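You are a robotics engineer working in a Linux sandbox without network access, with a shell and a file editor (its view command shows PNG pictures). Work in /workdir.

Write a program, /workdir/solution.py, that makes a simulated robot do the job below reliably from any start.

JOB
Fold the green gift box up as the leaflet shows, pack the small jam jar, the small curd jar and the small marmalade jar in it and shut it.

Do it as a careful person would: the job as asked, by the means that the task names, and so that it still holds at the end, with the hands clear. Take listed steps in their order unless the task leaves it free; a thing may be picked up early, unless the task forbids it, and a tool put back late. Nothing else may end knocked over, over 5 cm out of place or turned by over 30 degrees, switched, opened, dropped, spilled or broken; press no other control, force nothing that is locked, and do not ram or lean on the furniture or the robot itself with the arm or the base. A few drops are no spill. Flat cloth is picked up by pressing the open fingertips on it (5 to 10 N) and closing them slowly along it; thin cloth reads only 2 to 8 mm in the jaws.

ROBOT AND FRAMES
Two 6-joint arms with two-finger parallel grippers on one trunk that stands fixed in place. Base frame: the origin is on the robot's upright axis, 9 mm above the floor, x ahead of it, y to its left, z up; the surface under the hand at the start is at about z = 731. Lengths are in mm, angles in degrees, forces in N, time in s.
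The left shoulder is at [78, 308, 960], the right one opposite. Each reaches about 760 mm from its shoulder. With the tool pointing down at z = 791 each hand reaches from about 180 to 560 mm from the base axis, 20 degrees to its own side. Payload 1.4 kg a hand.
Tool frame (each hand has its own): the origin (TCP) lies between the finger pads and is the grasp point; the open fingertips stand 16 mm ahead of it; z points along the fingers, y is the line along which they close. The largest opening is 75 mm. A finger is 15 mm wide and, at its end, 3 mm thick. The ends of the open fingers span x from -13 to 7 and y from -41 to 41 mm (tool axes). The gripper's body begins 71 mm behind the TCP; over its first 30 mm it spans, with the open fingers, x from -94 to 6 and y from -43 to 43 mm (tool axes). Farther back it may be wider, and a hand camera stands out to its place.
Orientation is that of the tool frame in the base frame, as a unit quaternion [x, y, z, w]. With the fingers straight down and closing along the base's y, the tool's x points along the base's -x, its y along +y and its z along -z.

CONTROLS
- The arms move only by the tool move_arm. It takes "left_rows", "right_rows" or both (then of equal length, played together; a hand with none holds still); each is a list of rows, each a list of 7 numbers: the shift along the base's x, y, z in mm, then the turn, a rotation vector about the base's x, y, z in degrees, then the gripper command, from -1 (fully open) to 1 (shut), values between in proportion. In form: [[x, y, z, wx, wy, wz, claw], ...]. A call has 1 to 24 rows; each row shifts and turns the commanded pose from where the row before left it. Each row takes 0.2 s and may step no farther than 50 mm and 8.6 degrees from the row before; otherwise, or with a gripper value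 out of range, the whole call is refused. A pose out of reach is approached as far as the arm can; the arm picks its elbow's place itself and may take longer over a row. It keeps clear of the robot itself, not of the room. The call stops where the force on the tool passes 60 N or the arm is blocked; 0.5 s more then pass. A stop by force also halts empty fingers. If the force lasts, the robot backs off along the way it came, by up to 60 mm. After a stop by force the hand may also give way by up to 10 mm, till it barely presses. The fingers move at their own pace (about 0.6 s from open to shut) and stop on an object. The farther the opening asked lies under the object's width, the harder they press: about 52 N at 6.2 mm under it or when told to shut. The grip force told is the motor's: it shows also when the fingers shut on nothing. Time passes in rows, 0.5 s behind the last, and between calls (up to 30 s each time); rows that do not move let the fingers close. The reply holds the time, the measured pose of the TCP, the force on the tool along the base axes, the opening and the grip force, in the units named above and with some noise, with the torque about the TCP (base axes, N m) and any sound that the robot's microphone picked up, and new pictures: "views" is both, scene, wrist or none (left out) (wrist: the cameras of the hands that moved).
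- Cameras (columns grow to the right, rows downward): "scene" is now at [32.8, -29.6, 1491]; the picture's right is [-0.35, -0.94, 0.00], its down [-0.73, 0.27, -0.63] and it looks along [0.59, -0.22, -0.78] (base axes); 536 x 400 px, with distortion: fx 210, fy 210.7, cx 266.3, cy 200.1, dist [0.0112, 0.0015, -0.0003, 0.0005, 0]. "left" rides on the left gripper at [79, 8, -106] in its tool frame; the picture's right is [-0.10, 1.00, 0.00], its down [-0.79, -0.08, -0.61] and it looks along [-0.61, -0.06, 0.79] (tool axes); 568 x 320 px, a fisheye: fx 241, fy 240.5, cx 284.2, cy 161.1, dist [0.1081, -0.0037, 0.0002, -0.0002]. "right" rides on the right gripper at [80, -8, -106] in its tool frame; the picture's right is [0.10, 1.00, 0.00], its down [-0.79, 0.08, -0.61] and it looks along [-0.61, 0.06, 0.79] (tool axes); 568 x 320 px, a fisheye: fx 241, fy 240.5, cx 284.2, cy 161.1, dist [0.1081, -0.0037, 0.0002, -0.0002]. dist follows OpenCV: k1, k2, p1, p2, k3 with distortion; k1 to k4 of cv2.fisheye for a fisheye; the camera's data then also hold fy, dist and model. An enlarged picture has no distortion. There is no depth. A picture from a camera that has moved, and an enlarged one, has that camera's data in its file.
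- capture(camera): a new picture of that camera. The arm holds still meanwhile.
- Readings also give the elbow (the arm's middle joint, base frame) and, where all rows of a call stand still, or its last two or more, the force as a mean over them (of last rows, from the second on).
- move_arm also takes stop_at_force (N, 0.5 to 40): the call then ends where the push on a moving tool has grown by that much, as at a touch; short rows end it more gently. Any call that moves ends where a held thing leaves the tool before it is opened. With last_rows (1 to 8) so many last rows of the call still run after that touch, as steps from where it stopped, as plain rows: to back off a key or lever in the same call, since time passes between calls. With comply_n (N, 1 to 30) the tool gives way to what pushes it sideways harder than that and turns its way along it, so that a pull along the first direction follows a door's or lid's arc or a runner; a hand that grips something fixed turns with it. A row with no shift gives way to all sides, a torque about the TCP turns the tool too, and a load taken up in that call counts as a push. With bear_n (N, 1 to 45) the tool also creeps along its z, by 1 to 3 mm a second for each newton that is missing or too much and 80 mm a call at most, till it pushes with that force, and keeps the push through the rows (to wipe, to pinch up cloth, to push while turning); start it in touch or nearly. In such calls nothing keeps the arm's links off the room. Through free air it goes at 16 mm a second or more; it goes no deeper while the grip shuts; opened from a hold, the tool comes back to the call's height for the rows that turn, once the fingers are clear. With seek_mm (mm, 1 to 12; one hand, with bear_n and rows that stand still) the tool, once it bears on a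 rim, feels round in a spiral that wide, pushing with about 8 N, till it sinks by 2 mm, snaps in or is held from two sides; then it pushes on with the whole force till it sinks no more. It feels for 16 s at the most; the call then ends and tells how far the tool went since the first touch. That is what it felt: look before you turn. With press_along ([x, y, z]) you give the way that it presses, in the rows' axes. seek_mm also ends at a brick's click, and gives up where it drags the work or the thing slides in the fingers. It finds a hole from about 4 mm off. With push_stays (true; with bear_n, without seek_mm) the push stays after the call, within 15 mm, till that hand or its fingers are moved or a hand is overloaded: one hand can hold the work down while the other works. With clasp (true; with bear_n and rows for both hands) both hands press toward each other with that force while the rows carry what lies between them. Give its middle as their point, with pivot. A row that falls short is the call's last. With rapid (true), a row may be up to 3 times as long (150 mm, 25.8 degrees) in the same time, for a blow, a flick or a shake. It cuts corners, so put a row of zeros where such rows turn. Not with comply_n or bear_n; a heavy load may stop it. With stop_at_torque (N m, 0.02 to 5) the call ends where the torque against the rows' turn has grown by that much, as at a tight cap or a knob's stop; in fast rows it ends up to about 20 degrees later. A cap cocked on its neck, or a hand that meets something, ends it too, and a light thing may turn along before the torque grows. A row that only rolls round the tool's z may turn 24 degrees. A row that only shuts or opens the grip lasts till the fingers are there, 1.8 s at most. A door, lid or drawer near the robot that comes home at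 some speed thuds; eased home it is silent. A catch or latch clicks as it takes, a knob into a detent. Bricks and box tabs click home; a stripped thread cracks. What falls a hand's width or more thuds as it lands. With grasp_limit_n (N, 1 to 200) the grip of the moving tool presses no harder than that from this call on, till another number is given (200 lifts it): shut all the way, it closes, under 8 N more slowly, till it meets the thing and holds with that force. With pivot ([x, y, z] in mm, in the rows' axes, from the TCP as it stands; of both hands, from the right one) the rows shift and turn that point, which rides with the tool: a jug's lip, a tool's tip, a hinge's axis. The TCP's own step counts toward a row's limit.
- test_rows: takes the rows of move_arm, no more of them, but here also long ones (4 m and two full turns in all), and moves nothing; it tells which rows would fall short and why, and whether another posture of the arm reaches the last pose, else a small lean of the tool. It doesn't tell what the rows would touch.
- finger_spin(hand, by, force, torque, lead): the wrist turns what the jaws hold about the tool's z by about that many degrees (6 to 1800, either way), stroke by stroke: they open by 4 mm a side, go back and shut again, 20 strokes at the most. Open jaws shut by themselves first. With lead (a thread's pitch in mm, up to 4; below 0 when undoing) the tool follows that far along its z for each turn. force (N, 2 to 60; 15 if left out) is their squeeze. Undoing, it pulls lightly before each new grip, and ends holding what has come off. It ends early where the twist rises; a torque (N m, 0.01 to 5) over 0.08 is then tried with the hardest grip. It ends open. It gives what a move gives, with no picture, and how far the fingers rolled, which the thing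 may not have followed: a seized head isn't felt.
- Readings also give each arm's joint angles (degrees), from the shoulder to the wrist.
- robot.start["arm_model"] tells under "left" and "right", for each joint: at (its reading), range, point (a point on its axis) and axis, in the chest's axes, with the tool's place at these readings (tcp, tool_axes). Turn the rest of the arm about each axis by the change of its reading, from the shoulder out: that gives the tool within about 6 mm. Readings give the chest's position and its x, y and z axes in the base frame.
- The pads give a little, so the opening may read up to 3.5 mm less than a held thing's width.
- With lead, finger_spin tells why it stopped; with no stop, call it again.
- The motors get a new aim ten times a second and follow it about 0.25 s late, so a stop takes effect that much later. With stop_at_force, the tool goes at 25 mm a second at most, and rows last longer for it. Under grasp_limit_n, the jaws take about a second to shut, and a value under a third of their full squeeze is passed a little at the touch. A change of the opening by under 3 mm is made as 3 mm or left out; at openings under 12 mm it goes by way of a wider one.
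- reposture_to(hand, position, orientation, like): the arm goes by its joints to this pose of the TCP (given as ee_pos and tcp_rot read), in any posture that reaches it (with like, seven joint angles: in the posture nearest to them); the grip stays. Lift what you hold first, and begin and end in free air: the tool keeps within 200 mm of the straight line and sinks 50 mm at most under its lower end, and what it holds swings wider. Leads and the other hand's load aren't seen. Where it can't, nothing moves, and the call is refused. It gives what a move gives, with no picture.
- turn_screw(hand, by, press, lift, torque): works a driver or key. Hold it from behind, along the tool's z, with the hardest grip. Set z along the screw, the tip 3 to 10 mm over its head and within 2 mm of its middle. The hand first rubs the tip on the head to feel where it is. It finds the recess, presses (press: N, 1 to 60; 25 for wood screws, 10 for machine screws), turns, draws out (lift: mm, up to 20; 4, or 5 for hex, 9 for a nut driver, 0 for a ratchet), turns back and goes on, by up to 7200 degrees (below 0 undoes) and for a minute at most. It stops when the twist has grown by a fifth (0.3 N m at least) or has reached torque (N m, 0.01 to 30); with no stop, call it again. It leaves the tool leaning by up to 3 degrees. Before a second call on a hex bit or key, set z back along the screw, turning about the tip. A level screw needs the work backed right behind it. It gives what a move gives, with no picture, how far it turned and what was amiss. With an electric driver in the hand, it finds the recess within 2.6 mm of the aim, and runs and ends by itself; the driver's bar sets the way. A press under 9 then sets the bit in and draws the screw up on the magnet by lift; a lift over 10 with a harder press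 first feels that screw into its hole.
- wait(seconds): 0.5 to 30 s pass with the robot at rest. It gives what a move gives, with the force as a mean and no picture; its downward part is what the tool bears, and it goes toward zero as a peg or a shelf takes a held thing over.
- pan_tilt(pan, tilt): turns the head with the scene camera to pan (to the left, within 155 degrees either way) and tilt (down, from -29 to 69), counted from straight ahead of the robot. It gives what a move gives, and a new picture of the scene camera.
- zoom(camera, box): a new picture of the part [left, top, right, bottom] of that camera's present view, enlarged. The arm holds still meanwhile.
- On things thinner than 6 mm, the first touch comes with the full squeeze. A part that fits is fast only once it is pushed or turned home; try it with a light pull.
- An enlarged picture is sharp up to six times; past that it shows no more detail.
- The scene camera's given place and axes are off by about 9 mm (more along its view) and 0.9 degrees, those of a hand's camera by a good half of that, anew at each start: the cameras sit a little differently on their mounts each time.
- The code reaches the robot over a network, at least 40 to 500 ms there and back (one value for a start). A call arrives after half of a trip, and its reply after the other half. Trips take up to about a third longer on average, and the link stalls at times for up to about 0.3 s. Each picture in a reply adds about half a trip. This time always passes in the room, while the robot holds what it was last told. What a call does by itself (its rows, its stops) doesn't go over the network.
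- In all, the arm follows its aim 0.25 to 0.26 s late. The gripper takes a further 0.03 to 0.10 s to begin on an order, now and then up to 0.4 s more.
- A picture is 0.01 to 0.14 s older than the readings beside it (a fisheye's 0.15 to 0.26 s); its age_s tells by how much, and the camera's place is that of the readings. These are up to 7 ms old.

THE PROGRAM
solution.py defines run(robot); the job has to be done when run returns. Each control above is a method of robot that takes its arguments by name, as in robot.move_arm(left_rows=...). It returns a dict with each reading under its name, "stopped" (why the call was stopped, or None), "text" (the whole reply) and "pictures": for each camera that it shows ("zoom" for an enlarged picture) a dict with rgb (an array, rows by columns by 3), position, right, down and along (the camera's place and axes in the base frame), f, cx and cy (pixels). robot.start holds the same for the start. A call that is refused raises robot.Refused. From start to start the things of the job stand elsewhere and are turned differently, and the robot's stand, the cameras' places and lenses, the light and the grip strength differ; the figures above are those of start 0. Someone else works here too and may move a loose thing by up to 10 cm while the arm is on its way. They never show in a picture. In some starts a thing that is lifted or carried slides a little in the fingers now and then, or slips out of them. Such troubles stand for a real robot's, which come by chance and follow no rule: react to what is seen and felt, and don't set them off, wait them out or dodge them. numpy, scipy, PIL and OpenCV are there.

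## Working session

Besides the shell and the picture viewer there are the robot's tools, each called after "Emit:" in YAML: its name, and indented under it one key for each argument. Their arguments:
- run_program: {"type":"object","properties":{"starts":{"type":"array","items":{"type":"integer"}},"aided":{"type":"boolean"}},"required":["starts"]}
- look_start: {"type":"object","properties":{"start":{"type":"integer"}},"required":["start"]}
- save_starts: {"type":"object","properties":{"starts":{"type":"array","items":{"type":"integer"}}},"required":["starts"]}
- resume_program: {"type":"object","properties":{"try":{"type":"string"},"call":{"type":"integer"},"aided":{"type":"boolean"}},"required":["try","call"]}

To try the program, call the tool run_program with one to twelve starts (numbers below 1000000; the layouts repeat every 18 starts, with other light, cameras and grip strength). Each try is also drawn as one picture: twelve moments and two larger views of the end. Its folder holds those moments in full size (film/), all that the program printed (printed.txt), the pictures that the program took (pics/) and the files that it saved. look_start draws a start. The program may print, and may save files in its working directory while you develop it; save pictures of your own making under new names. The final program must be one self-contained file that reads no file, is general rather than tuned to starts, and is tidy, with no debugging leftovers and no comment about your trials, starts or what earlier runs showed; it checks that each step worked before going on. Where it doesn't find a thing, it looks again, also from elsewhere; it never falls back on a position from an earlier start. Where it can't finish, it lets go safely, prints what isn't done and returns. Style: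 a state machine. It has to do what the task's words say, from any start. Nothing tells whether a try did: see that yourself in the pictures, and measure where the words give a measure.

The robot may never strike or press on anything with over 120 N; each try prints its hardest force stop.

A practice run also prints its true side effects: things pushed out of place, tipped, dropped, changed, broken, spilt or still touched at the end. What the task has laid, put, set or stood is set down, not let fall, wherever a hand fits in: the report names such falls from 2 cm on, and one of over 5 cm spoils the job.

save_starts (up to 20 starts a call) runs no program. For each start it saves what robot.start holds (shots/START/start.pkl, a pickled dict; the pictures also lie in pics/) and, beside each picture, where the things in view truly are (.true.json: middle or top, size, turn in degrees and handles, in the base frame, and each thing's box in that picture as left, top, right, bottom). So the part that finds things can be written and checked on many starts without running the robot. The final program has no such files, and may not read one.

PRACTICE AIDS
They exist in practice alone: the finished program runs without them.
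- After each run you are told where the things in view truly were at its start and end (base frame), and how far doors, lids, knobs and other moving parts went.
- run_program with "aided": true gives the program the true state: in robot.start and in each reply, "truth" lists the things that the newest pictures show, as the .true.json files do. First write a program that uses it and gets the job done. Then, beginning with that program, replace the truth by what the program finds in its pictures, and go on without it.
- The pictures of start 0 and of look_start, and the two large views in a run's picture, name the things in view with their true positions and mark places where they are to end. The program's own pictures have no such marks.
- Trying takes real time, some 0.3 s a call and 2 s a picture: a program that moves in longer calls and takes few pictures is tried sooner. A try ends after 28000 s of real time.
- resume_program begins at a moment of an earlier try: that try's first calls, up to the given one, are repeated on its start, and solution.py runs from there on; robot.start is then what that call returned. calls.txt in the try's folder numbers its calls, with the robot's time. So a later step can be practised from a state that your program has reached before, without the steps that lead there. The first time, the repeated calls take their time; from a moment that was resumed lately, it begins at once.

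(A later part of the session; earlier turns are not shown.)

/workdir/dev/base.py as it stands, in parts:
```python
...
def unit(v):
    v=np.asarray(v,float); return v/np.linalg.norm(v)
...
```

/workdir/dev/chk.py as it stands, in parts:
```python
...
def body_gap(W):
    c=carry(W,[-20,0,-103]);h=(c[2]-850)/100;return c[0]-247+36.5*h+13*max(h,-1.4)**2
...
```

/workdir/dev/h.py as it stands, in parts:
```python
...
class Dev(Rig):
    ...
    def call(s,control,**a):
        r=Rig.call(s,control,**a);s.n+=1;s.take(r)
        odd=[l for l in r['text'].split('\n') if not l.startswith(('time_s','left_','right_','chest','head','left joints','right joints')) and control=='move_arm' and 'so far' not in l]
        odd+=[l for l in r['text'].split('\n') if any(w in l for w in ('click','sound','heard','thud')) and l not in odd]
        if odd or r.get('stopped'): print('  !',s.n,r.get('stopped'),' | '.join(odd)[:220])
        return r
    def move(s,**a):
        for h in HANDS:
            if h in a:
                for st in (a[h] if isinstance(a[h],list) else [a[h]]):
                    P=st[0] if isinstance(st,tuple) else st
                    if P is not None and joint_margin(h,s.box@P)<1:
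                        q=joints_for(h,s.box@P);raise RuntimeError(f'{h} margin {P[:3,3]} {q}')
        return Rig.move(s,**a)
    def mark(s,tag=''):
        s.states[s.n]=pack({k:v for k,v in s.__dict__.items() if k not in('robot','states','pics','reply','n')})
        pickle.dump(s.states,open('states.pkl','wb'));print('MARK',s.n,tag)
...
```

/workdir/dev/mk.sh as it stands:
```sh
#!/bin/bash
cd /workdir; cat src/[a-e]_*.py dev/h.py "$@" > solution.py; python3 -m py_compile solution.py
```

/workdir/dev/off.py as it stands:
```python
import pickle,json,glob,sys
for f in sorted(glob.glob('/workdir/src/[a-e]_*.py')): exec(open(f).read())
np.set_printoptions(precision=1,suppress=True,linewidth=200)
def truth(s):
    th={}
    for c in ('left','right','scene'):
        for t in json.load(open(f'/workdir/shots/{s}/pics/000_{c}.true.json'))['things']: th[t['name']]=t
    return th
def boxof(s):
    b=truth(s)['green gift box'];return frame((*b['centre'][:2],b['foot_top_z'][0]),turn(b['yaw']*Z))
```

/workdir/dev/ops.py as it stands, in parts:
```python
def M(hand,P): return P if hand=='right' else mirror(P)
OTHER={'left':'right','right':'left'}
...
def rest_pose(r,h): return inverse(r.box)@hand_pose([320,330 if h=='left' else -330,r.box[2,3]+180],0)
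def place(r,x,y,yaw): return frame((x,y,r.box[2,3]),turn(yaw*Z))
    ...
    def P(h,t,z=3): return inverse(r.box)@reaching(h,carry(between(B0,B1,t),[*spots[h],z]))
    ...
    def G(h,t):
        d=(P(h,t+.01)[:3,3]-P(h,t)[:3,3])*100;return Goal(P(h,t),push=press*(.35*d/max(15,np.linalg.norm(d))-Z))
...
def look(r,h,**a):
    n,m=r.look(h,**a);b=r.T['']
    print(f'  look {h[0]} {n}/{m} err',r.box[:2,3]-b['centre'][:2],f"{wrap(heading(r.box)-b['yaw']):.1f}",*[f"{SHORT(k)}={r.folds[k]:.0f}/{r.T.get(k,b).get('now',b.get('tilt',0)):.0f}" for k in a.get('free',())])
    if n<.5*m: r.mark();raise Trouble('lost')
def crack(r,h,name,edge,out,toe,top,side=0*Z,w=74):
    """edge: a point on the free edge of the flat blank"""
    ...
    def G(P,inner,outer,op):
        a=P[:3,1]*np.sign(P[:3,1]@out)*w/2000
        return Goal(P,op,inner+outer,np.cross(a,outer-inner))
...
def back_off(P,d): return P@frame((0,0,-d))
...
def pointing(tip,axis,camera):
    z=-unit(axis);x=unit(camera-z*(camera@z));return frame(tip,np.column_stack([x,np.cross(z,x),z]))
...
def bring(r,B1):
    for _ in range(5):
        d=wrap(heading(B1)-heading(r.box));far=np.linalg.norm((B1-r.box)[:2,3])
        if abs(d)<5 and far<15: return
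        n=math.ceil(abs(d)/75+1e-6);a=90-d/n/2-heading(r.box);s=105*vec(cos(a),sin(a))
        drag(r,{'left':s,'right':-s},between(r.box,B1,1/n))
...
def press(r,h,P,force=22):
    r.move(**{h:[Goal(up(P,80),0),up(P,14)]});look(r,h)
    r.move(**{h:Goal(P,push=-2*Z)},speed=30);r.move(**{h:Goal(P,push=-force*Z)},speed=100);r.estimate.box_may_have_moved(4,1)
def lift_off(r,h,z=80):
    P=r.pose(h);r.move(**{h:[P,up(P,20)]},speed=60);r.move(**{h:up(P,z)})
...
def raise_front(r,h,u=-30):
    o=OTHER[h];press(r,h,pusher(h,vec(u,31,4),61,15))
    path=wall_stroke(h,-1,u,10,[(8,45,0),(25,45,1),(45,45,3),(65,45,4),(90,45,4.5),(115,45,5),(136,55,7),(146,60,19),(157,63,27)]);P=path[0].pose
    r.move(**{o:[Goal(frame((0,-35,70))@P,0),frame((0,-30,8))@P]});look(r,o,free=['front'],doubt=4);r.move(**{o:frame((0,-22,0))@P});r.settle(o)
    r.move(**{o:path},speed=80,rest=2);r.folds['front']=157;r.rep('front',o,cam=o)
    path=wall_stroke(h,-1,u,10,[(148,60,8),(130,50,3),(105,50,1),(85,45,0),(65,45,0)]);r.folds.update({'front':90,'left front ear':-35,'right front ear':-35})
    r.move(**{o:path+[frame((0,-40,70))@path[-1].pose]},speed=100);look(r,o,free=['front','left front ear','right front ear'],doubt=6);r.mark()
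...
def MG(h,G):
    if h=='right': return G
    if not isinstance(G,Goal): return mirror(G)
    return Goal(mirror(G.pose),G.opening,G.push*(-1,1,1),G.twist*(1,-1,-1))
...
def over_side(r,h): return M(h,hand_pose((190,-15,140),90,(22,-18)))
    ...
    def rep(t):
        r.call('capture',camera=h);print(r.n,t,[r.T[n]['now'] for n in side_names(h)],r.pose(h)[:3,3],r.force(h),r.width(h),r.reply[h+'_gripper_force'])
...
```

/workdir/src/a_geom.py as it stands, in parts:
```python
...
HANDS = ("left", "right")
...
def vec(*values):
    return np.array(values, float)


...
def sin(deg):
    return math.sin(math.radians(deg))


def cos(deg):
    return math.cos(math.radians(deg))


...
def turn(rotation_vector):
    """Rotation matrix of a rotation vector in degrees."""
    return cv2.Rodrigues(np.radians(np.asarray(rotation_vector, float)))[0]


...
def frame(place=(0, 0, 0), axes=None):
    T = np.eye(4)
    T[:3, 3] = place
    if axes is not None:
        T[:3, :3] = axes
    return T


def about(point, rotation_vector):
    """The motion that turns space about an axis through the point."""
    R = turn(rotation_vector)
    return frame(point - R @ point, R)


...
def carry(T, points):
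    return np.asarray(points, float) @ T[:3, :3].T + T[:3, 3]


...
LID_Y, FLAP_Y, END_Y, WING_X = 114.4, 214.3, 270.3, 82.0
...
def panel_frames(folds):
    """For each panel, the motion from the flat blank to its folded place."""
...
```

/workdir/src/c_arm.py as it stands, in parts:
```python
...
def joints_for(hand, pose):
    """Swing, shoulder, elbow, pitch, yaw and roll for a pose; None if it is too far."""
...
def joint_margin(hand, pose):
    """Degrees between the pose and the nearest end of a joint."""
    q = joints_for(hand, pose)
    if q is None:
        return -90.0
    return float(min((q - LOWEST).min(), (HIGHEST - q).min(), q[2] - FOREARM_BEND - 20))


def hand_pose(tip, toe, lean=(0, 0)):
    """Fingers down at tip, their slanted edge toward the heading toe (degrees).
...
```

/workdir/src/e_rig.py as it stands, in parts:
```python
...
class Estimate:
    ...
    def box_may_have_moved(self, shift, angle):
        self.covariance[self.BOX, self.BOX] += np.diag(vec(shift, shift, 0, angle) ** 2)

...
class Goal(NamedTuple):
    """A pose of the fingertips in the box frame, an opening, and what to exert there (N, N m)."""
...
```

```bash
cd /workdir && cat > dev/e55.py <<'E'
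def run(robot):
    import io,contextlib
    r=Dev(robot);out=io.StringIO()
    try:
        with contextlib.redirect_stdout(out):
            r.call('pan_tilt',pan=0,tilt=62)
            bring(r,place(r,390,10,-171));r.move(left=rest_pose(r,'left'))
            crack(r,'right','front',(-25,-114.4),-Y,180,45,25*Y);r.folds['front']=15
            raise_front(r,'right')
    finally:
        open('log.txt','w').write(out.getvalue());print(out.getvalue()[-420:])
E
dev/mk.sh dev/ops.py dev/e55.py; grep -l "crack(r" dev/e*.py | tail -3; cat dev/e33.py | head -30
```

```text
dev/e24.py
dev/e29.py
dev/e55.py
def run(robot):
    r=Dev(robot,('054_start10',166));h='right';o='left';u=0
    def rep(t): r.rep(t,h,cam='scene');return r.lag(h)[2]>6
    Q=up(r.goal[h].pose,-30)
    r.move(**{h:Q},speed=60);rep('down')
    r.move(**{h:back_off(Q,25)},speed=60)
    if rep('along'):
        r.move(**{h:Goal(back_off(Q,25),15)},speed=60,rest=2)
        if rep('opened'): return
    for e,side,f in ((42,10,22),(42,10,12),(42,25,22),(60,25,22),(60,10,22),(75,25,22),(75,25,35),(75,0,22),(75,0,35)):
        P=pusher(h,vec(-30,36,4),e,side)
        r.move(**{h:Goal(up(P,14),0)});r.move(**{h:Goal(P,push=-2*Z)},speed=30);r.move(**{h:Goal(P,push=-f*Z)},speed=80,rest=10)
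        print(r.pose(h)[:3,3],end=' ')
        P=r.pose(h);r.move(**{h:[P,up(P,22)]},speed=60)
        if rep(f'e{e} s{side} f{f}'):
            r.move(**{h:[P,back_off(P,25)]},speed=60)
            if rep('along'):
                r.move(**{h:Goal(back_off(P,25),15)},speed=60,rest=2)
                if rep('opened'): return
```

Emit:
run_program:
  starts: [28,4,8]
  aided: true

```text
start 28: the program ran to its end; ended at 105 s after 79 calls; force stops 0; side effects: preserves box is still touched; picture: runs/082_start28/film.png
truly, at the start (base frame, mm): green gift box middle [378.0, 13.0, 750.0], turned -66.0 degrees; small jam jar middle [547.0, 221.0, 768.0], turned -179.0 degrees; green gift box inside top [381.0, 14.0, 751.0], turned -66.0 degrees; small curd jar middle [448.0, 307.0, 768.0], turned 30.0 degrees; small marmalade jar middle [609.0, -188.0, 768.0], turned 60.0 degrees; green gift box right front ear middle [350.0, -124.0, 750.0], turned to -0.0 degrees (shut 90.0, open 0.0); green gift box front wall middle [302.0, -22.0, 750.0], turned to 0.0 degrees (shut 90.0, open 0.0); green gift box right outer wall middle [429.0, -101.0, 750.0], turned to -0.0 degrees (shut 90.0, open 0.0); green gift box right wall top middle [444.0, -133.0, 750.0], turned to -0.0 degrees (shut 90.0, open 0.0); green gift box right inner wall middle [458.0, -164.0, 750.0], turned to -0.0 degrees (shut 90.0, open 0.0); green gift box left front ear middle [257.0, 81.0, 750.0], turned to -0.0 degrees (shut 90.0, open 0.0); green gift box right back ear middle [498.0, -56.0, 750.0], turned to 0.0 degrees (shut 90.0, open 0.0); green gift box back wall middle [454.0, 47.0, 750.0], turned to -0.0 degrees (shut 90.0, open 0.0); green gift box left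 outer wall middle [326.0, 126.0, 750.0], turned to -0.0 degrees (shut 90.0, open 0.0); green gift box left wall top middle [312.0, 158.0, 750.0], turned to -0.0 degrees (shut 90.0, open 0.0); green gift box left back ear middle [406.0, 149.0, 750.0], turned to 0.0 degrees (shut 90.0, open 0.0)
truly, at the end (base frame, mm): green gift box middle [393.0, 8.0, 750.0], turned -157.0 degrees; small jam jar middle [547.0, 221.0, 768.0], turned -179.0 degrees; green gift box inside top [394.0, 4.0, 751.0], turned -157.0 degrees; small curd jar middle [448.0, 307.0, 768.0], turned 30.0 degrees; small marmalade jar middle [609.0, -189.0, 768.0], turned 61.0 degrees; green gift box back wall middle [425.0, -68.0, 750.0], turned to 0.0 degrees (shut 90.0, open 0.0); green gift box front wall middle [371.0, 59.0, 781.0], turned to 83.9 degrees (shut 90.0, open 0.0); green gift box left back ear middle [528.0, -23.0, 750.0], turned to 0.1 degrees (shut 90.0, open 0.0); green gift box left outer wall middle [508.0, 57.0, 750.0], turned to 0.0 degrees (shut 90.0, open 0.0); green gift box lid middle [457.0, -143.0, 750.0], turned to -0.0 degrees (shut 90.0, open 0.0); green gift box left front ear middle [466.0, 113.0, 778.0], turned to -36.3 degrees (shut 90.0, open 0.0); green gift box right back ear middle [321.0, -111.0, 750.0], turned to 0.2 degrees (shut 90.0, open 0.0); green gift box left wall top middle [540.0, 70.0, 750.0], turned to 0.1 degrees (shut 90.0, open 0.0); green gift box right outer wall middle [277.0, -41.0, 750.0], turned to -0.0 degrees (shut 90.0, open 0.0); green gift box left lid wing middle [553.0, -102.0, 750.0], turned to 0.1 degrees (shut 90.0, open 0.0); green gift box right front ear middle [266.0, 29.0, 778.0], turned to -36.3 degrees (shut 90.0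, open 0.0)
truly, parts that move: green gift box right front ear turns from 90 (shut) to 0 (open) degrees: -0 at the start, -74.3 to 0.1 on the way, -36.3 at the end; green gift box front wall turns from 90 (shut) to 0 (open) degrees: 0 at the start, 0 to 160.5 on the way, 83.9 at the end; green gift box right outer wall turns from 90 (shut) to 0 (open) degrees: -0 at the start, -0 to 0.4 on the way, -0 at the end; green gift box right wall top turns from 90 (shut) to 0 (open) degrees: -0 at the start, -0 to 0.1 on the way, 0.1 at the end; green gift box right inner wall turns from 90 (shut) to 0 (open) degrees: -0 at the start, -0 to -0 on the way, -0 at the end; green gift box left front ear turns from 90 (shut) to 0 (open) degrees: -0 at the start, -74.3 to 0.1 on the way, -36.3 at the end; green gift box right back ear turns from 90 (shut) to 0 (open) degrees: 0 at the start, 0 to 0.2 on the way, 0.2 at the end; green gift box back wall turns from 90 (shut) to 0 (open) degrees: -0 at the start, -0 to -0 on the way, 0 at the end
8  -8.3] out [-15.4 -86.7  30.2] grip 17.1 w 59.2 F [  2.3   3.8 -24. ]
66 cracked R[-14.1 -64.3  11. ] F[  2.   4. -24.] w59 box 390 11 750 -157  front=44
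  look r 162/168 err [-0.7  4.2] -0.0
  look l 147/171 err [0.2 1.8] -0.3 front=21/20
77 front L[-29.5  -8.7  16.4] F[  1.   8. -22.] w0 box 393 8 750 -157  front=160 lfe=-74 rfe=-74
  look l 145/168 err [0.2 1.3] -0.5 front=84/84 lfe=-36/-36 rfe=-35/-36
MARK 79

start 4: the program crashed; ended at 39 s after 30 calls; force stops 0; side effects: none; picture: runs/082_start4/film.png
truly, at the start (base frame, mm): green gift box middle [460.0, -85.0, 741.0], turned -88.0 degrees; small jam jar middle [441.0, 240.0, 760.0], turned -112.0 degrees; green gift box inside top [464.0, -85.0, 743.0], turned -88.0 degrees; small curd jar middle [686.0, 21.0, 760.0], turned 138.0 degrees; small marmalade jar middle [667.0, -355.0, 760.0], turned 85.0 degrees; green gift box left front ear middle [376.0, 25.0, 741.0], turned to -0.0 degrees (shut 90.0, open 0.0); green gift box left inner wall middle [455.0, 109.0, 741.0], turned to -0.0 degrees (shut 90.0, open 0.0); green gift box left wall top middle [456.0, 75.0, 741.0], turned to -0.0 degrees (shut 90.0, open 0.0); green gift box left outer wall middle [457.0, 40.0, 741.0], turned to 0.0 degrees (shut 90.0, open 0.0); green gift box right front ear middle [382.0, -200.0, 741.0], turned to -0.0 degrees (shut 90.0, open 0.0); green gift box front wall middle [378.0, -87.0, 741.0], turned to 0.0 degrees (shut 90.0, open 0.0); green gift box right outer wall middle [464.0, -210.0, 741.0], turned to 0.0 degrees (shut 90.0, open 0.0); green gift box right wall top middle [465.0, -245.0, 741.0], turned to -0.0 degrees (shut 90.0, open 0.0); green gift box left back ear middle [539.0, 30.0, 741.0], turned to 0.0 degrees (shut 90.0, open 0.0); green gift box right inner wall middle [466.0, -279.0, 741.0], turned to -0.0 degrees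 (shut 90.0, open 0.0); green gift box right back ear middle [545.0, -195.0, 741.0], turned to 0.0 degrees (shut 90.0, open 0.0)
truly, at the end (base frame, mm): green gift box middle [437.0, -75.0, 741.0], turned -99.0 degrees; small jam jar middle [441.0, 240.0, 760.0], turned -112.0 degrees; green gift box inside top [441.0, -76.0, 743.0], turned -99.0 degrees; small curd jar middle [686.0, 21.0, 760.0], turned 138.0 degrees; small marmalade jar middle [667.0, -355.0, 760.0], turned 85.0 degrees; green gift box front wall middle [355.0, -62.0, 741.0], turned to -0.0 degrees (shut 90.0, open 0.0); green gift box left wall top middle [462.0, 82.0, 741.0], turned to 0.4 degrees (shut 90.0, open 0.0); green gift box left outer wall middle [457.0, 48.0, 741.0], turned to -0.0 degrees (shut 90.0, open 0.0); green gift box left inner wall middle [468.0, 116.0, 742.0], turned to 0.0 degrees (shut 90.0, open 0.0); green gift box left front ear middle [374.0, 49.0, 741.0], turned to 0.1 degrees (shut 90.0, open 0.0); green gift box right front ear middle [338.0, -174.0, 741.0], turned to 0.1 degrees (shut 90.0, open 0.0); green gift box left back ear middle [535.0, 23.0, 741.0], turned to 0.1 degrees (shut 90.0, open 0.0); green gift box right outer wall middle [417.0, -199.0, 741.0], turned to 0.1 degrees (shut 90.0, open 0.0); green gift box back wall middle [519.0, -89.0, 741.0], turned to 0.0 degrees (shut 90.0, open 0.0); green gift box right wall top middle [412.0, -233.0, 741.0], turned to 0.1 degrees (shut 90.0, open 0.0); green gift box right back ear middle [500.0, -199.0, 741.0], turned to 0.1 degrees (shut 90.0, open 0.0)
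truly, parts that move: green gift box left front ear turns from 90 (shut) to 0 (open) degrees: -0 at the start, -0 to 0.1 on the way, 0.1 at the end; green gift box left inner wall turns from 90 (shut) to 0 (open) degrees: -0 at the start, -0 to -0 on the way, 0 at the end; green gift box left wall top turns from 90 (shut) to 0 (open) degrees: -0 at the start, -0 to 0.4 on the way, 0.4 at the end; green gift box left outer wall turns from 90 (shut) to 0 (open) degrees: 0 at the start, 0 to 0.1 on the way, -0 at the end; green gift box right front ear turns from 90 (shut) to 0 (open) degrees: -0 at the start, -0 to 0.1 on the way, 0.1 at the end; green gift box front wall turns from 90 (shut) to 0 (open) degrees: 0 at the start, 0 to 0.2 on the way, -0 at the end; green gift box right outer wall turns from 90 (shut) to 0 (open) degrees: 0 at the start, 0 to 0.2 on the way, 0.1 at the end; green gift box right wall top turns from 90 (shut) to 0 (open) degrees: -0 at the start, -0 to 0.1 on the way, 0.1 at the end
7] -0.2
lag [-12.5  14.    3.1] [-19.2 -36.2   5.5]
expect [432.  -51.7 739. ] -116.42397110813926
  look l 338/349 err [-8.2  4.4] 0.3
  look r 360/374 err [-5.4  3.6] 0.6
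21 dragged box 437 -78 741 -98  
  look l 246/274 err [-3.5  2.9] 0.8
  look r 193/217 err [-3.   2.1] 0.5
lag [-22.1  13.1   4.2] [  1.9 -33.1   2.3]
expect [400.5  -2.1 738.8] -159.52262121785915
  look l 23/326 err [-44.1  94.4] -64.4
MARK 30 

Traceback (most recent call last):
  File "solution.py", line 1047, in run
    bring(r,place(r,390,10,-171));r.move(left=rest_pose(r,'left'))
    ~~~~~^^^^^^^^^^^^^^^^^^^^^^^^
  File "solution.py", line 909, in bring
    drag(r,{'left':s,'right':-s},between(r.box,B1,1/n))
    ~~~~^^^^^^^^^^^^^^^^^^^^^^^^^^^^^^^^^^^^^^^^^^^^^^^
  File "solution.py", line 849, in drag
    look(r,'left');look(r,'right');r.rep('dragged')
    ~~~~^^^^^^^^^^
  File "solution.py", line 853, in look
    if n<.5*m: r.mark();raise Trouble('lost')
                        ^^^^^^^^^^^^^^^^^^^^^
<run_path>.Trouble: lost

start 8: the program ran to its end; ended at 87 s after 46 calls; force stops 0; side effects: preserves box is still touched; picture: runs/082_start8/film.png
truly, at the start (base frame, mm): green gift box middle [406.0, -49.0, 736.0], turned -120.0 degrees; small jam jar middle [627.0, 232.0, 754.0], turned -98.0 degrees; green gift box inside top [409.0, -51.0, 737.0], turned -120.0 degrees; small curd jar middle [550.0, 155.0, 754.0], turned 148.0 degrees; small marmalade jar middle [455.0, -306.0, 754.0], turned -94.0 degrees; green gift box right wall top middle [327.0, -187.0, 736.0], turned to -0.0 degrees (shut 90.0, open 0.0); green gift box right inner wall middle [310.0, -217.0, 736.0], turned to -0.0 degrees (shut 90.0, open 0.0); green gift box right outer wall middle [344.0, -157.0, 736.0], turned to -0.0 degrees (shut 90.0, open 0.0); green gift box right back ear middle [421.0, -187.0, 736.0], turned to 0.0 degrees (shut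 90.0, open 0.0); green gift box right front ear middle [279.0, -106.0, 736.0], turned to -0.0 degrees (shut 90.0, open 0.0); green gift box right lid wing middle [497.0, -221.0, 736.0], turned to 0.0 degrees (shut 90.0, open 0.0); green gift box back wall middle [478.0, -90.0, 736.0], turned to -0.0 degrees (shut 90.0, open 0.0); green gift box front wall middle [334.0, -8.0, 736.0], turned to 0.0 degrees (shut 90.0, open 0.0); green gift box lid middle [549.0, -130.0, 736.0], turned to -0.0 degrees (shut 90.0, open 0.0); green gift box tuck flap middle [616.0, -169.0, 736.0], turned to -0.0 degrees (shut 90.0, open 0.0); green gift box left back ear middle [533.0, 9.0, 736.0], turned to 0.0 degrees (shut 90.0, open 0.0)
truly, at the end (base frame, mm): green gift box middle [386.0, -2.0, 736.0], turned -167.0 degrees; small jam jar middle [627.0, 232.0, 754.0], turned -98.0 degrees; green gift box inside top [386.0, -5.0, 737.0], turned -167.0 degrees; small curd jar middle [573.0, 167.0, 754.0], turned 163.0 degrees; small marmalade jar middle [455.0, -306.0, 754.0], turned -94.0 degrees; green gift box back wall middle [405.0, -82.0, 736.0], turned to 0.0 degrees (shut 90.0, open 0.0); green gift box left back ear middle [514.0, -55.0, 736.0], turned to 0.2 degrees (shut 90.0, open 0.0); green gift box left outer wall middle [507.0, 28.0, 736.0], turned to 0.1 degrees (shut 90.0, open 0.0); green gift box front wall middle [366.0, 79.0, 736.0], turned to 0.0 degrees (shut 90.0, open 0.0); green gift box lid middle [424.0, -161.0, 736.0], turned to -0.0 degrees (shut 90.0, open 0.0); green gift box right back ear middle [295.0, -107.0, 736.0], turned to 0.1 degrees (shut 90.0, open 0.0); green gift box left wall top middle [541.0, 36.0, 736.0], turned to 0.0 degrees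 (shut 90.0, open 0.0); green gift box left front ear middle [476.0, 104.0, 736.0], turned to 0.1 degrees (shut 90.0, open 0.0); green gift box right outer wall middle [264.0, -31.0, 736.0], turned to 0.0 degrees (shut 90.0, open 0.0); green gift box left lid wing middle [526.0, -137.0, 736.0], turned to 0.1 degrees (shut 90.0, open 0.0); green gift box left inner wall middle [574.0, 44.0, 736.0], turned to 0.0 degrees (shut 90.0, open 0.0)
truly, parts that move: green gift box right wall top turns from 90 (shut) to 0 (open) degrees: -0 at the start, -0 to -0 on the way, -0 at the end; green gift box right inner wall turns from 90 (shut) to 0 (open) degrees: -0 at the start, -0 to -0 on the way, -0 at the end; green gift box right outer wall turns from 90 (shut) to 0 (open) degrees: -0 at the start, -0 to 0.1 on the way, 0 at the end; green gift box right back ear turns from 90 (shut) to 0 (open) degrees: 0 at the start, 0 to 0.1 on the way, 0.1 at the end; green gift box right front ear turns from 90 (shut) to 0 (open) degrees: -0 at the start, -0 to -0 on the way, 0 at the end; green gift box right lid wing turns from 90 (shut) to 0 (open) degrees: 0 at the start, 0 to 0.1 on the way, 0.1 at the end; green gift box back wall turns from 90 (shut) to 0 (open) degrees: -0 at the start, -0 to -0 on the way, 0 at the end; green gift box front wall turns from 90 (shut) to 0 (open) degrees: 0 at the start, 0 to 7.2 on the way, 0 at the end
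8 F [  0.6  -4.6 -29.3]
in [  0.7 -26.1 -10.6] out [  0.7 -26.1 -10.6] grip 11.6 w 0.0 F [  0.4  -5.3 -29.2]
32 cracked R[  0.7 -26.1 -10.6] F[  0.  -5. -29.] w0 box 382 -8 736 -166  
  look r 102/180 err [-1.4 -0.1] 0.1
  look l 112/150 err [-2.4  1.8] -1.3 front=14/0
44 front L[  0.9 -20.3  -0.2] F[ -0.   5. -17.] w0 box 386 -1 736 -167  
  look l 106/165 err [-2.7  1.1] 0.6 front=92/0 lfe=-34/0 rfe=-35/0
MARK 46
```

```bash
cd /workdir && cat >> dev/ops.py <<'E'
def wing_grip(h,lid,a,b=50,back=0):
    T=panel_frames({'back':89,'lid':lid,'right wing':a})['right wing']
    return M(h,back_off(T@pointing((WING_X+24,LID_Y+58,1.5),vec(cos(b),sin(b),0),X),back))
def fold_wings(r):
    lid=r.folds['lid']
    r.move(**{h:Goal(wing_grip(h,lid,10,back=75),50) for h in HANDS})
    for h in HANDS: look(r,h,free=['lid'],doubt=4)
    lid=r.folds['lid']
    r.move(**{h:[wing_grip(h,lid,10),Goal(wing_grip(h,lid,10),0)] for h in HANDS},speed=100,rest=3);r.rep('wings held',*HANDS,cam='scene')
    r.move(**{h:[Goal(wing_grip(h,lid,a),push=-2*Z) for a in (30,50,70,85,100)] for h in HANDS},speed=100,rest=1);r.rep('wings',*HANDS,cam='scene')
    r.move(**{h:[wing_grip(h,lid,a) for a in (80,55)]+[Goal(wing_grip(h,lid,55),36),None,wing_grip(h,lid,55,back=75)] for h in HANDS},speed=100)
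    r.folds.update({'left wing':53,'right wing':53});r.estimate.box_may_have_moved(6,2)
    for h in HANDS: look(r,h,free=['lid',h+' wing'],doubt=5)
    r.mark()
def flap_grip(h,lid,a,skew=0,back=0):
    T=panel_frames({'back':89,'lid':lid,'flap':a})['flap']
    return M(h,back_off(T@about(vec(0,END_Y-12,1.5),skew*X)@pointing((15,END_Y-24,1.5),vec(sin(25),cos(25),0),X),back))
def fold_flap(r,h):
    o=OTHER[h];lid,a=r.folds['lid'],r.folds['flap'];k=30-lid-a
    r.move(**{h:Goal(flap_grip(h,lid,a,k,60),50),o:over_side(r,o)})
    press(r,o,M(h,hand_pose((-45,-10,4),150,(-22,-8))),18);look(r,h,free=['lid','flap'],doubt=4);lid,a=r.folds['lid'],r.folds['flap']
    r.move(**{h:[flap_grip(h,lid,a,k),Goal(flap_grip(h,lid-10,a+k+10),0)]},speed=100,rest=3);r.rep('flap held',h,cam='scene')
    r.move(**{h:[flap_grip(h,*x) for x in ((-52,100),(-60,122),(-68,142))]},speed=100,rest=1);r.rep('flap',h,cam='scene')
    r.move(**{h:[flap_grip(h,*x) for x in ((-55,112),(-36,76))]+[Goal(flap_grip(h,-36,76),36),None,flap_grip(h,-36,76,0,70)]},speed=100)
    r.folds.update(lid=-36,flap=76);lift_off(r,o,100);look(r,h,free=['lid','flap'],doubt=6);r.mark()
def two_tips(a,b,wrist,camera,push=0*Z):
    y=unit(b-a);z=-unit(wrist-y*(wrist@y));x=np.cross(y,z);s=np.sign(x@camera)
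    return Goal(frame((a+b)/2,np.column_stack([s*x,s*y,z])),float(np.linalg.norm(b-a)),push)
def corner(h,lid,wing,clear=0):
    F=panel_frames({'back':89,'lid':lid,'right wing':wing})
    a=carry(F['lid'],(np.interp(lid,[-35,15,60],[72,66,58]),LID_Y+np.interp(lid,[-35,15,60],[72,80,72]),-3-clear))
    b=carry(F['right wing'],(WING_X+np.interp(lid,[-35,15,45],[38,32,26]),LID_Y+66,-2))
    return MG(h,two_tips(a,b,vec(1,-.25,.85),X))
def enter_wings(r):
    lid=r.folds['lid'];G={h:corner(h,lid,30,12) for h in HANDS}
    r.move(**{h:G[h]._replace(pose=back_off(G[h].pose,70)) for h in HANDS})
    for h in HANDS: look(r,h,free=['lid',h+' wing'],doubt=4)
    for x in [(lid,30,12),(lid,60,5),(-25,85,0),(-5,100,0),(15,104,0),(30,104,0),(45,100,0),(60,70,0),(78,45,0)]:
        r.move(**{h:corner(h,*x) for h in HANDS},speed=80,rest=1);r.folds.update({'lid':x[0],'left wing':max(53,x[1]) if x[0]<40 else 88,'right wing':max(53,x[1]) if x[0]<40 else 88});r.rep(f'{x}',*HANDS,cam='scene')
    r.move(**{h:[corner(h,60,45),corner(h,40,45,8),back_off(corner(h,40,45,8).pose,70)] for h in HANDS});r.folds['lid']=43;r.estimate.box_may_have_moved(8,3)
    for h in HANDS: look(r,h,free=['lid','flap'],doubt=6)
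    r.mark()
E
cat > dev/e56.py <<'E'
def run(robot):
    r=Dev(robot,('081_start10',368));r.folds.update(front=89,back=89,lid=-35);r.move(right=over_side(r,'right'))
    fold_wings(r);fold_flap(r,'right');r.move(left=over_side(r,'left'),right=over_side(r,'right'));enter_wings(r)
E
dev/mk.sh dev/ops.py dev/e56.py && python3 dev/dry.py | cut -c1-260
```

```text
Traceback (most recent call last):
  File "/workdir/dev/dry.py", line 73, in <module>
    G['run'](mock);print('calls to',mock.r.n)
    ~~~~~~~~^^^^^^
  File "solution.py", line 1085, in run
    fold_wings(r);fold_flap(r,'right');r.move(left=over_side(r,'left'),right=over_side(r,'right'));enter_wings(r)
    ~~~~~~~~~~^^^
  File "solution.py", line 1046, in fold_wings
    r.move(**{h:Goal(wing_grip(h,lid,10,back=75),50) for h in HANDS})
    ~~~~~~^^^^^^^^^^^^^^^^^^^^^^^^^^^^^^^^^^^^^^^^^^^^^^^^^^^^^^^^^^^
  File "solution.py", line 780, in move
    q=joints_for(h,s.box@P);raise RuntimeError(f'{h} margin {P[:3,3]} {q}')
                            ^^^^^^^^^^^^^^^^^^^^^^^^^^^^^^^^^^^^^^^^^^^^^^^
RuntimeError: left margin [-153.1  110.3  165.2] None
```

```bash
cd /workdir && cat > /tmp/s.py <<'E'
exec(open('/workdir/dev/chk.py').read())
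def back_off(P,d): return P@frame((0,0,-d))
def wing_grip(lid,a,b,back=0,cam=X):
    T=panel_frames({'back':89,'lid':lid,'right wing':a})['right wing']
    return back_off(T@pointing((WING_X+24,LID_Y+58,1.5),vec(cos(b),sin(b),0),cam),back)
for x in (380,420):
  B=frame((x,0,740),turn(-90*Z))
  for sg in (1,-1):
    for lid in (-35,-10):
      print('x',x,'sg',sg,'lid',lid)
      for a in (0,20,40,60,80,100):
        print('   ',a,*[f"b{b}:{min(joint_margin('right',B@wing_grip(lid,a,b,k,sg*vec(sin(b),-cos(b),0))) for k in (0,50)):4.0f}/{body_gap(B@wing_grip(lid,a,b,0,sg*vec(sin(b),-cos(b),0))):<4.0f}" for b in (0,15,30,45,60,75)])
E
python3 /tmp/s.py
```

```text
x 380 sg 1 lid -35
    0 b0: -52/238  b15: -18/263  b30: -90/285  b45: -90/304  b60: -90/316  b75: -90/322 
    20 b0:  15/214  b15:  23/242  b30:  26/268  b45:  -1/290  b60: -90/307  b75: -90/317 
    40 b0:  34/195  b15:  44/225  b30:  49/253  b45:  21/279  b60: -90/299  b75: -90/313 
    60 b0:  29/181  b15:  49/213  b30:  54/243  b45:  27/271  b60: -90/294  b75: -90/310 
    80 b0:  37/174  b15:  56/206  b30:  48/238  b45:  23/267  b60: -90/291  b75: -90/308 
    100 b0:  42/174  b15:  52/206  b30:  31/238  b45:   8/267  b60: -90/291  b75: -90/308 
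x 380 sg 1 lid -10
    0 b0: -51/213  b15:  13/230  b30:  23/247  b45:  19/261  b60:  11/271  b75:   0/275 
    20 b0:  10/174  b15:  22/194  b30:  35/216  b45:  46/236  b60:  28/254  b75:   9/266 
    40 b0:   1/140  b15:  23/163  b30:  41/189  b45:  61/215  b60:  38/239  b75:  14/258 
    60 b0:  -1/115  b15:  16/140  b30:  35/169  b45:  56/199  b60:  42/228  b75:  16/252 
    80 b0:  11/102  b15:  23/128  b30:  40/158  b45:  60/191  b60:  39/222  b75:  15/249 
    100 b0:  20/102  b15:  32/128  b30:  47/158  b45:  47/191  b60:  30/222  b75:  10/249 
x 380 sg -1 lid -35
    0 b0: -32/203  b15:  -4/227  b30:  -8/251  b45: -23/275  b60: -90/296  b75: -90/311 
    20 b0: -56/177  b15: -34/202  b30: -15/229  b45:  -7/256  b60:  -9/280  b75: -90/300 
    40 b0: -58/155  b15: -57/182  b30: -45/211  b45: -36/240  b60: -31/268  b75: -90/291 
    60 b0: -48/140  b15: -53/167  b30: -60/198  b45: -61/229  b60: -57/259  b75: -53/284 
    80 b0: -38/133  b15: -36/160  b30: -36/191  b45: -39/224  b60: -44/254  b75: -90/281 
    100 b0: -22/133  b15: -16/160  b30: -15/191  b45: -16/224  b60: -20/254  b75: -90/281 
x 380 sg -1 lid -10
    0 b0: -51/190  b15:  13/205  b30:  24/222  b45:  21/239  b60:  17/255  b75:   8/267 
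    20 b0: -60/150  b15: -33/166  b30: -15/185  b45:  -9/206  b60:  -8/227  b75: -10/246 
    40 b0: -60/115  b15: -54/131  b30: -44/152  b45: -38/177  b60: -35/203  b75: -34/228 
    60 b0: -57/90   b15: -58/105  b30: -60/128  b45: -62/155  b60: -61/185  b75: -60/215 
    80 b0: -52/76   b15: -43/92   b30: -38/115  b45: -36/144  b60: -36/176  b75: -39/208 
    100 b0: -42/76   b15: -21/92   b30: -12/115  b45: -10/144  b60: -11/176  b75: -14/208 
x 420 sg 1 lid -35
    0 b0: -90/278  b15: -90/303  b30: -90/325  b45: -90/344  b60: -90/356  b75: -90/362 
    20 b0:  16/254  b15:  23/282  b30:  17/308  b45: -90/330  b60: -90/347  b75: -90/357 
    40 b0:  41/235  b15:  43/265  b30:  44/293  b45:  10/319  b60: -90/339  b75: -90/353 
    60 b0:  38/221  b15:  59/253  b30:  51/283  b45:  19/311  b60: -90/334  b75: -90/350 
    80 b0:  44/214  b15:  64/246  b30:  45/278  b45:  15/307  b60: -90/331  b75: -90/348 
    100 b0:  45/214  b15:  52/246  b30:  28/278  b45: -90/307  b60: -90/331  b75: -90/348 
x 420 sg 1 lid -10
    0 b0: -53/253  b15:  13/270  b30:  16/287  b45:  10/301  b60:  -0/311  b75: -90/315 
    20 b0:  14/214  b15:  22/234  b30:  35/256  b45:  41/276  b60:  21/294  b75:  -8/306 
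    40 b0:   8/180  b15:  32/203  b30:  50/229  b45:  59/255  b60:  34/279  b75:   4/298 
    60 b0:   5/155  b15:  24/180  b30:  43/209  b45:  65/239  b60:  38/268  b75:   7/292 
    80 b0:  15/142  b15:  29/168  b30:  47/198  b45:  61/231  b60:  36/262  b75:   6/289 
    100 b0:  25/142  b15:  36/168  b30:  49/198  b45:  47/231  b60:  27/262  b75:  -1/289 
x 420 sg -1 lid -35
    0 b0: -46/243  b15: -15/267  b30: -90/291  b45: -90/315  b60: -90/336  b75: -90/351 
    20 b0: -56/217  b15: -33/242  b30: -14/269  b45:  -7/296  b60: -90/320  b75: -90/340 
    40 b0: -58/195  b15: -56/222  b30: -43/251  b45: -35/280  b60: -30/308  b75: -90/331 
    60 b0: -50/180  b15: -56/207  b30: -62/238  b45: -59/269  b60: -55/299  b75: -90/324 
    80 b0: -41/173  b15: -39/200  b30: -40/231  b45: -42/264  b60: -46/294  b75: -90/321 
    100 b0: -28/173  b15: -21/200  b30: -19/231  b45: -20/264  b60: -22/294  b75: -90/321 
x 420 sg -1 lid -10
    0 b0: -51/230  b15:  13/245  b30:  20/262  b45:  16/279  b60:   9/295  b75:  -2/307 
    20 b0: -60/190  b15: -32/206  b30: -15/225  b45:  -8/246  b60:  -7/267  b75:  -8/286 
    40 b0: -61/155  b15: -53/171  b30: -42/192  b45: -36/217  b60: -33/243  b75: -32/268 
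    60 b0: -57/130  b15: -60/145  b30: -62/168  b45: -60/195  b60: -59/225  b75: -57/255 
    80 b0: -54/116  b15: -46/132  b30: -42/155  b45: -40/184  b60: -40/216  b75: -42/248 
    100 b0: -46/116  b15: -27/132  b30: -18/155  b45: -15/184  b60: -15/216  b75: -18/248 
```

```bash
cd /workdir && python3 - <<'E'
s=open('dev/ops.py').read()
s=s.replace("def wing_grip(h,lid,a,b=50,back=0):","def wing_grip(h,lid,a,skew=0,back=0,b=25):")
s=s.replace("back_off(T@pointing((WING_X+24","back_off(T@about(vec(WING_X+38,0,1.5),-skew*Y)@pointing((WING_X+24")
s=s.replace("Goal(wing_grip(h,lid,10,back=75),50)","Goal(wing_grip(h,lid,0,35,65),56)")
s=s.replace("[wing_grip(h,lid,10),Goal(wing_grip(h,lid,10),0)]","[wing_grip(h,lid,0,35),Goal(wing_grip(h,lid,35),0)]").replace("for a in (30,50,70,85,100)","for a in (50,70,85,98)")
open('dev/ops.py','w').write(s)
E
dev/mk.sh dev/ops.py dev/e56.py && python3 dev/dry.py 2>&1| cut -c1-260
```

```text
  ~~ fold_wings 372 [-102.   76.  119.] [102.  76. 119.] l.f+:lw 1, r.f-:rw 1
  ~~ fold_wings 374 [-79.  68. 125.] [ 79.  68. 125.] .hands 31
  ~~ aims 375 39 [-83.5  58.2 113. ] [ 85.   59.6 112.4]
MARK 379 
  ~~ press 380 [-45. -10.  18.] l.f+:lfe 0, l.f+:lbe 0, l.f+:lo 0, l.f+:lt 0, l.f+:li 0, l.f-:lfe 6, l.f-:lbe 0, l.f-:lo 0, l.f-:lt 0, l.f-:li 0, l.body:lw 0
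  ~~ press 382 [-45. -10.   4.] l.f+:lfe 0, l.f+:lbe 0, l.f+:lo 0, l.f+:lt 0, l.f+:li 0, l.f-:lfe 3, l.f-:lbe 0, l.f-:lo 0, l.f-:lt 0, l.f-:li 0, l.body:front 6, l.body:lw 0, l.body:lo 5, l.body:lt 6
  ~~ press 383 [-45. -10.   4.] l.f+:lfe 0, l.f+:lbe 0, l.f+:lo 0, l.f+:lt 0, l.f+:li 0, l.f-:lfe 3, l.f-:lbe 0, l.f-:lo 0, l.f-:lt 0, l.f-:li 0, l.body:front 6, l.body:lw 3, l.body:lo 5, l.body:lt 6
  ~~ fold_flap 385 [ 15. 110. 160.] r.f-:flap 0
  ~~ fold_flap 387 [ 15. 115. 110.] r.f+:lid 0, r.f-:lid 0, .hands 1
  ~~ aims 388 26 [-98.5 -61.2 -55.6] [ 15.7 119.3  97. ]
  ~~ fold_flap 389 [ 45.  53. 218.] r.f+:lid 0, r.f-:lid 1, .hands 1
  ~~ lift_off 390 [-45. -10.  24.] l.f+:lfe 0, l.f+:lbe 0, l.f+:lo 0, l.f+:lt 0, l.f+:li 0, l.f-:lfe 3, l.f-:lbe 0, l.f-:lo 0, l.f-:lt 0, l.f-:li 0, l.body:front 6, l.body:lw 0, l.body:lo 5, l.body:lt 6
  ~~ lift_off 391 [-45. -10. 104.] l.f+:lo 0, l.f+:lt 0, l.f+:li 0, l.f-:lo 2, l.f-:lt 0, l.f-:li 0, l.body:lw 0, .hands 27
  ~~ aims 392 16 [-46.8  -7.7 108.8] [ 49.3  53.1 212.2]
MARK 393 
  ~~ aims 394 36 [-189.8  -22.7  141.1] [191.8 -19.9 139.5]
Traceback (most recent call last):
  File "/workdir/dev/dry.py", line 73, in <module>
    G['run'](mock);print('calls to',mock.r.n)
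    ~~~~~~~~^^^^^^
  File "solution.py", line 1085, in run
    fold_wings(r);fold_flap(r,'right');r.move(left=over_side(r,'left'),right=over_side(r,'right'));enter_wings(r)
                                                                                                   ~~~~~~~~~~~^^^
  File "solution.py", line 1076, in enter_wings
    r.move(**{h:G[h]._replace(pose=back_off(G[h].pose,70)) for h in HANDS})
    ~~~~~~^^^^^^^^^^^^^^^^^^^^^^^^^^^^^^^^^^^^^^^^^^^^^^^^^^^^^^^^^^^^^^^^^
  File "solution.py", line 780, in move
    q=joints_for(h,s.box@P);raise RuntimeError(f'{h} margin {P[:3,3]} {q}')
                            ^^^^^^^^^^^^^^^^^^^^^^^^^^^^^^^^^^^^^^^^^^^^^^^
RuntimeError: left margin [-101.1  134.1  176.5] None
```

```bash
cd /workdir && cat > /tmp/s.py <<'E'
exec(open('/workdir/dev/chk.py').read())
def back_off(P,d): return P@frame((0,0,-d))
def C(lid,a,b,sg,u=70,w=44):
    T=panel_frames({'back':89,'lid':lid})['lid'];p=vec(u,LID_Y+70,0)
    return T@about(p,-a*Y)@pointing(p+w/2*Z,vec(cos(b),sin(b),0),sg*vec(sin(b),-cos(b),0))
B=frame((410,0,740),turn(-90*Z))
for sg in (1,-1):
    for lid in (-35,-20,0,20,45,75):
      print('sg',sg,'lid',lid,end=' | ')
      for a in (30,15,0,-15,-30,-50):
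        best=max((min(joint_margin('right',B@C(lid,a,b,sg)),body_gap(B@C(lid,a,b,sg))),b) for b in range(-30,75,5) if (B@C(lid,a,b,sg))[2,2]<-.05)
        print(f'a{a}: {best[0]:3.0f}@{best[1]:<3}',end=' ')
      print()
print(joints_for('right',B@C(-35,0,15,-1)),joints_for('right',B@C(-35,0,15,1)),joints_for('right',B@C(-35,15,30,-1)))
E
python3 /tmp/s.py
```

```text
sg 1 lid -35 | a30:  43@30  a15:  29@30  a0:  10@15  a-15: -90@70  a-30: -90@70  a-50: -90@70  
sg 1 lid -20 | a30:  52@40  a15:  39@40  a0:  26@30  a-15: -90@70  a-30: -90@70  a-50: -90@70  
sg 1 lid 0 | a30:  67@50  a15:  57@50  a0:  46@45  a-15:  27@45  a-30:  14@70  a-50:   3@70  
sg 1 lid 20 | a30:  63@70  a15:  63@70  a0:  61@70  a-15:  45@70  a-30:  29@70  a-50:   8@70  
sg 1 lid 45 | a30:  34@70  a15:  34@70  a0:  35@70  a-15:  36@70  a-30:  31@70  a-50:  12@70  
sg 1 lid 75 | a30: -19@70  a15: -13@70  a0:  -6@70  a-15:  12@20  a-30:  15@55  a-50:   5@70  
sg -1 lid -35 | a30: -22@65  a15:  -4@55  a0:  14@25  a-15: -90@70  a-30: -90@70  a-50: -90@70  
sg -1 lid -20 | a30: -24@70  a15:  -6@65  a0:  16@40  a-15: -11@35  a-30: -90@70  a-50: -90@70  
sg -1 lid 0 | a30: -28@65  a15:  -8@55  a0:  14@40  a-15:  28@50  a-30:  13@70  a-50:  -8@70  
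sg -1 lid 20 | a30: -27@50  a15:  -8@50  a0:  14@35  a-15:  37@40  a-30:  44@60  a-50:  35@70  
sg -1 lid 45 | a30: -20@45  a15:  -3@45  a0:  17@30  a-15:  40@35  a-30:  52@45  a-50:  61@55  
sg -1 lid 75 | a30: -39@70  a15: -33@70  a0:  -6@15  a-15:  32@25  a-30:  42@25  a-50:  55@20  
[  5.7  59.   80.7  54.9 -77.5 111.9] [  7.9  60.3  59.9  64.9 -77.9 -58.3] [  8.4  45.3  89.4  44.1 -57.6 133.7]
```

```bash
cd /workdir && python3 - <<'E'
s=open('dev/ops.py').read()
s=s[:s.index("def flap_grip")]
s+='''def flap_grip(h,lid,a,skew=0,back=0):
    T=panel_frames({'back':89,'lid':lid,'flap':a})['flap']
    return M(h,back_off(T@about(vec(0,END_Y-12,1.5),skew*X)@pointing((35,END_Y-24,1.5),vec(sin(35),cos(35),0),-X),back))
def rim_press(h): return M(h,hand_pose((87,-12,66),25,(12,-14)))
def fold_flap(r,h):
    o=OTHER[h];lid,a=r.folds['lid'],r.folds['flap'];k=30-lid-a
    r.move(**{x:over_side(r,x) for x in HANDS})
    press(r,o,rim_press(o),18);r.move(**{h:[Goal(flap_grip(h,lid,a,k+25,110),50),flap_grip(h,lid,a,k,60)]});look(r,h,free=['lid','flap'],doubt=4);lid,a=r.folds['lid'],r.folds['flap']
    r.move(**{h:[flap_grip(h,lid,a,k),Goal(flap_grip(h,lid-10,a+k+10),0)]},speed=100,rest=3);r.rep('flap held',h,cam='scene');r.folds.update(lid=-60,flap=125)
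    r.move(**{h:[flap_grip(h,*x) for x in ((-52,100),(-60,128))]},speed=100,rest=1);r.rep('flap',h,cam='scene')
    r.move(**{h:[flap_grip(h,*x) for x in ((-52,100),(-35,68))]+[Goal(flap_grip(h,-35,68),36),None,flap_grip(h,-35,68,0,70)]},speed=100)
    r.folds.update(lid=-35,flap=68);lift_off(r,o,60);look(r,h,free=['lid','flap'],doubt=6);r.mark()
def two_tips(a,b,wrist,camera,push=0*Z):
    y=unit(b-a);z=-unit(wrist-y*(wrist@y));x=np.cross(y,z);s=np.sign(x@camera)
    return Goal(frame((a+b)/2,np.column_stack([s*x,s*y,z])),float(np.linalg.norm(b-a)),push)
def corner(h,lid,a,u,clear,w,f=0,g=0,b=30):
    T=panel_frames({'back':89,'lid':lid})['lid'];p=vec(u,LID_Y+68,-3-clear)
    return MG(h,Goal(T@about(p,-a*Y)@pointing(p+w/2*Z,vec(cos(b),sin(b),0),-Y),w,f*T[:3,2]-g*X))
def enter_wings(r):
    lid=r.folds['lid']
    r.move(**{h:corner(h,lid,35,190,5,48) for h in HANDS})
    for h in HANDS: look(r,h,free=['lid',h+' wing'],doubt=4)
    lid=r.folds['lid']
    for x in [(lid,24,135,10,46),(lid,18,72,7,46,0,2),(-20,12,68,0,44,.3,2),(0,4,68,0,42,1,2),(20,-5,67,0,41,1.5,2),(42,-15,64,0,40,1.7,1.5),(55,-25,68,0,50,1.7),(70,-28,70,0,66,1.7)]:
        r.move(**{h:corner(h,*x) for h in HANDS},speed=80,rest=1);r.folds.update({'lid':x[0],'left wing':105 if x[0]<50 else 88,'right wing':105 if x[0]<50 else 88});r.rep(f'{x}',*HANDS,cam='scene')
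    r.move(**{h:[corner(h,55,-25,68,0,60),corner(h,36,-22,68,4,60),corner(h,36,-15,170,10,60)] for h in HANDS});r.folds['lid']=40;r.estimate.box_may_have_moved(8,3)
    for h in HANDS: look(r,h,free=['lid','flap'],doubt=6)
    r.mark()
'''
open('dev/ops.py','w').write(s)
E
dev/mk.sh dev/ops.py dev/e56.py && python3 dev/dry.py 2>&1| cut -c1-260
```

```text
  ~~ fold_wings 372 [-102.   76.  119.] [102.  76. 119.] l.f+:lw 1, r.f-:rw 1
  ~~ fold_wings 374 [-79.  68. 125.] [ 79.  68. 125.] .hands 31
  ~~ aims 375 39 [-83.5  58.2 113. ] [ 85.   59.6 112.4]
MARK 379 
  ~~ fold_flap 386 [ 35. 112. 160.] r.jm 9, r.f+:flap 0
  ~~ fold_flap 388 [ 35. 111. 125.] r.jm 10, r.f+:flap 0, r.f+:rw 0, r.f-:flap 0, r.f-:rw 0
  ~~ fold_flap 390 [ 75.  64. 221.] r.jm 9, r.f+:flap 2, r.f+:rw 1, r.f-:flap 0, r.f-:rw 0
MARK 394 
  ~~ enter_wings 400 [-65.  84. 126.] [ 65.  84. 126.] l.f-:flap 0, r.f+:flap 0
  ~~ enter_wings 402 [-63.  61. 134.] [ 63.  61. 134.] l.f+:lid 1, l.f+:flap 0, l.f+:lw 4, l.f-:flap 0, r.f+:flap 0, r.f-:lid 1, r.f-:flap 0, r.f-:rw 4
  ~~ enter_wings 404 [-67.  37. 133.] [ 67.  37. 133.] l.f+:lid 1, l.f+:flap 0, l.f+:lw 3, l.f-:flap 1, r.f+:flap 1, r.f-:lid 1, r.f-:flap 0, r.f-:rw 3
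  ~~ enter_wings 406 [-69.  15. 124.] [ 69.  15. 124.] l.f+:lid 0, l.f+:flap 0, l.f+:lw 2, l.f-:flap 4, r.f+:flap 4, r.f-:lid 0, r.f-:flap 0, r.f-:rw 2
  ~~ enter_wings 408 [-69.  -3. 106.] [ 69.  -3. 106.] l.f+:lid 0, l.f+:flap 0, l.f+:lw 0, r.f-:lid 0, r.f-:flap 0, r.f-:rw 0
  ~~ enter_wings 410 [-79. -13.  90.] [ 79. -13.  90.] l.jm 8, l.f+:lid 0, l.f+:flap 0, l.f+:lw 1, r.f-:lid 0, r.f-:flap 0, r.f-:rw 1
  ~~ enter_wings 412 [-85. -20.  66.] [ 85. -20.  66.] l.aimjm 3, l.jm 2, l.f+:lid 0, l.f+:flap 0, l.f+:lw 0, r.jm 8, r.f-:lid 0, r.f-:flap 0, r.f-:rw 0
Traceback (most recent call last):
  File "/workdir/dev/dry.py", line 73, in <module>
    G['run'](mock);print('calls to',mock.r.n)
    ~~~~~~~~^^^^^^
  File "solution.py", line 1085, in run
    fold_wings(r);fold_flap(r,'right');r.move(left=over_side(r,'left'),right=over_side(r,'right'));enter_wings(r)
                                                                                                   ~~~~~~~~~~~^^^
  File "solution.py", line 1080, in enter_wings
    r.move(**{h:[corner(h,55,-25,68,0,60),corner(h,36,-22,68,4,60),corner(h,36,-15,170,10,60)] for h in HANDS});r.folds['lid']=40;r.estimate.box_may_have_moved(8,3)
    ~~~~~~^^^^^^^^^^^^^^^^^^^^^^^^^^^^^^^^^^^^^^^^^^^^^^^^^^^^^^^^^^^^^^^^^^^^^^^^^^^^^^^^^^^^^^^^^^^^^^^^^^^^^
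  File "solution.py", line 780, in move
    q=joints_for(h,s.box@P);raise RuntimeError(f'{h} margin {P[:3,3]} {q}')
                            ^^^^^^^^^^^^^^^^^^^^^^^^^^^^^^^^^^^^^^^^^^^^^^^
RuntimeError: left margin [-177.8    1.7  111.8] [  3.4  18.1 122.5  34.9  57.3 125.7]
```

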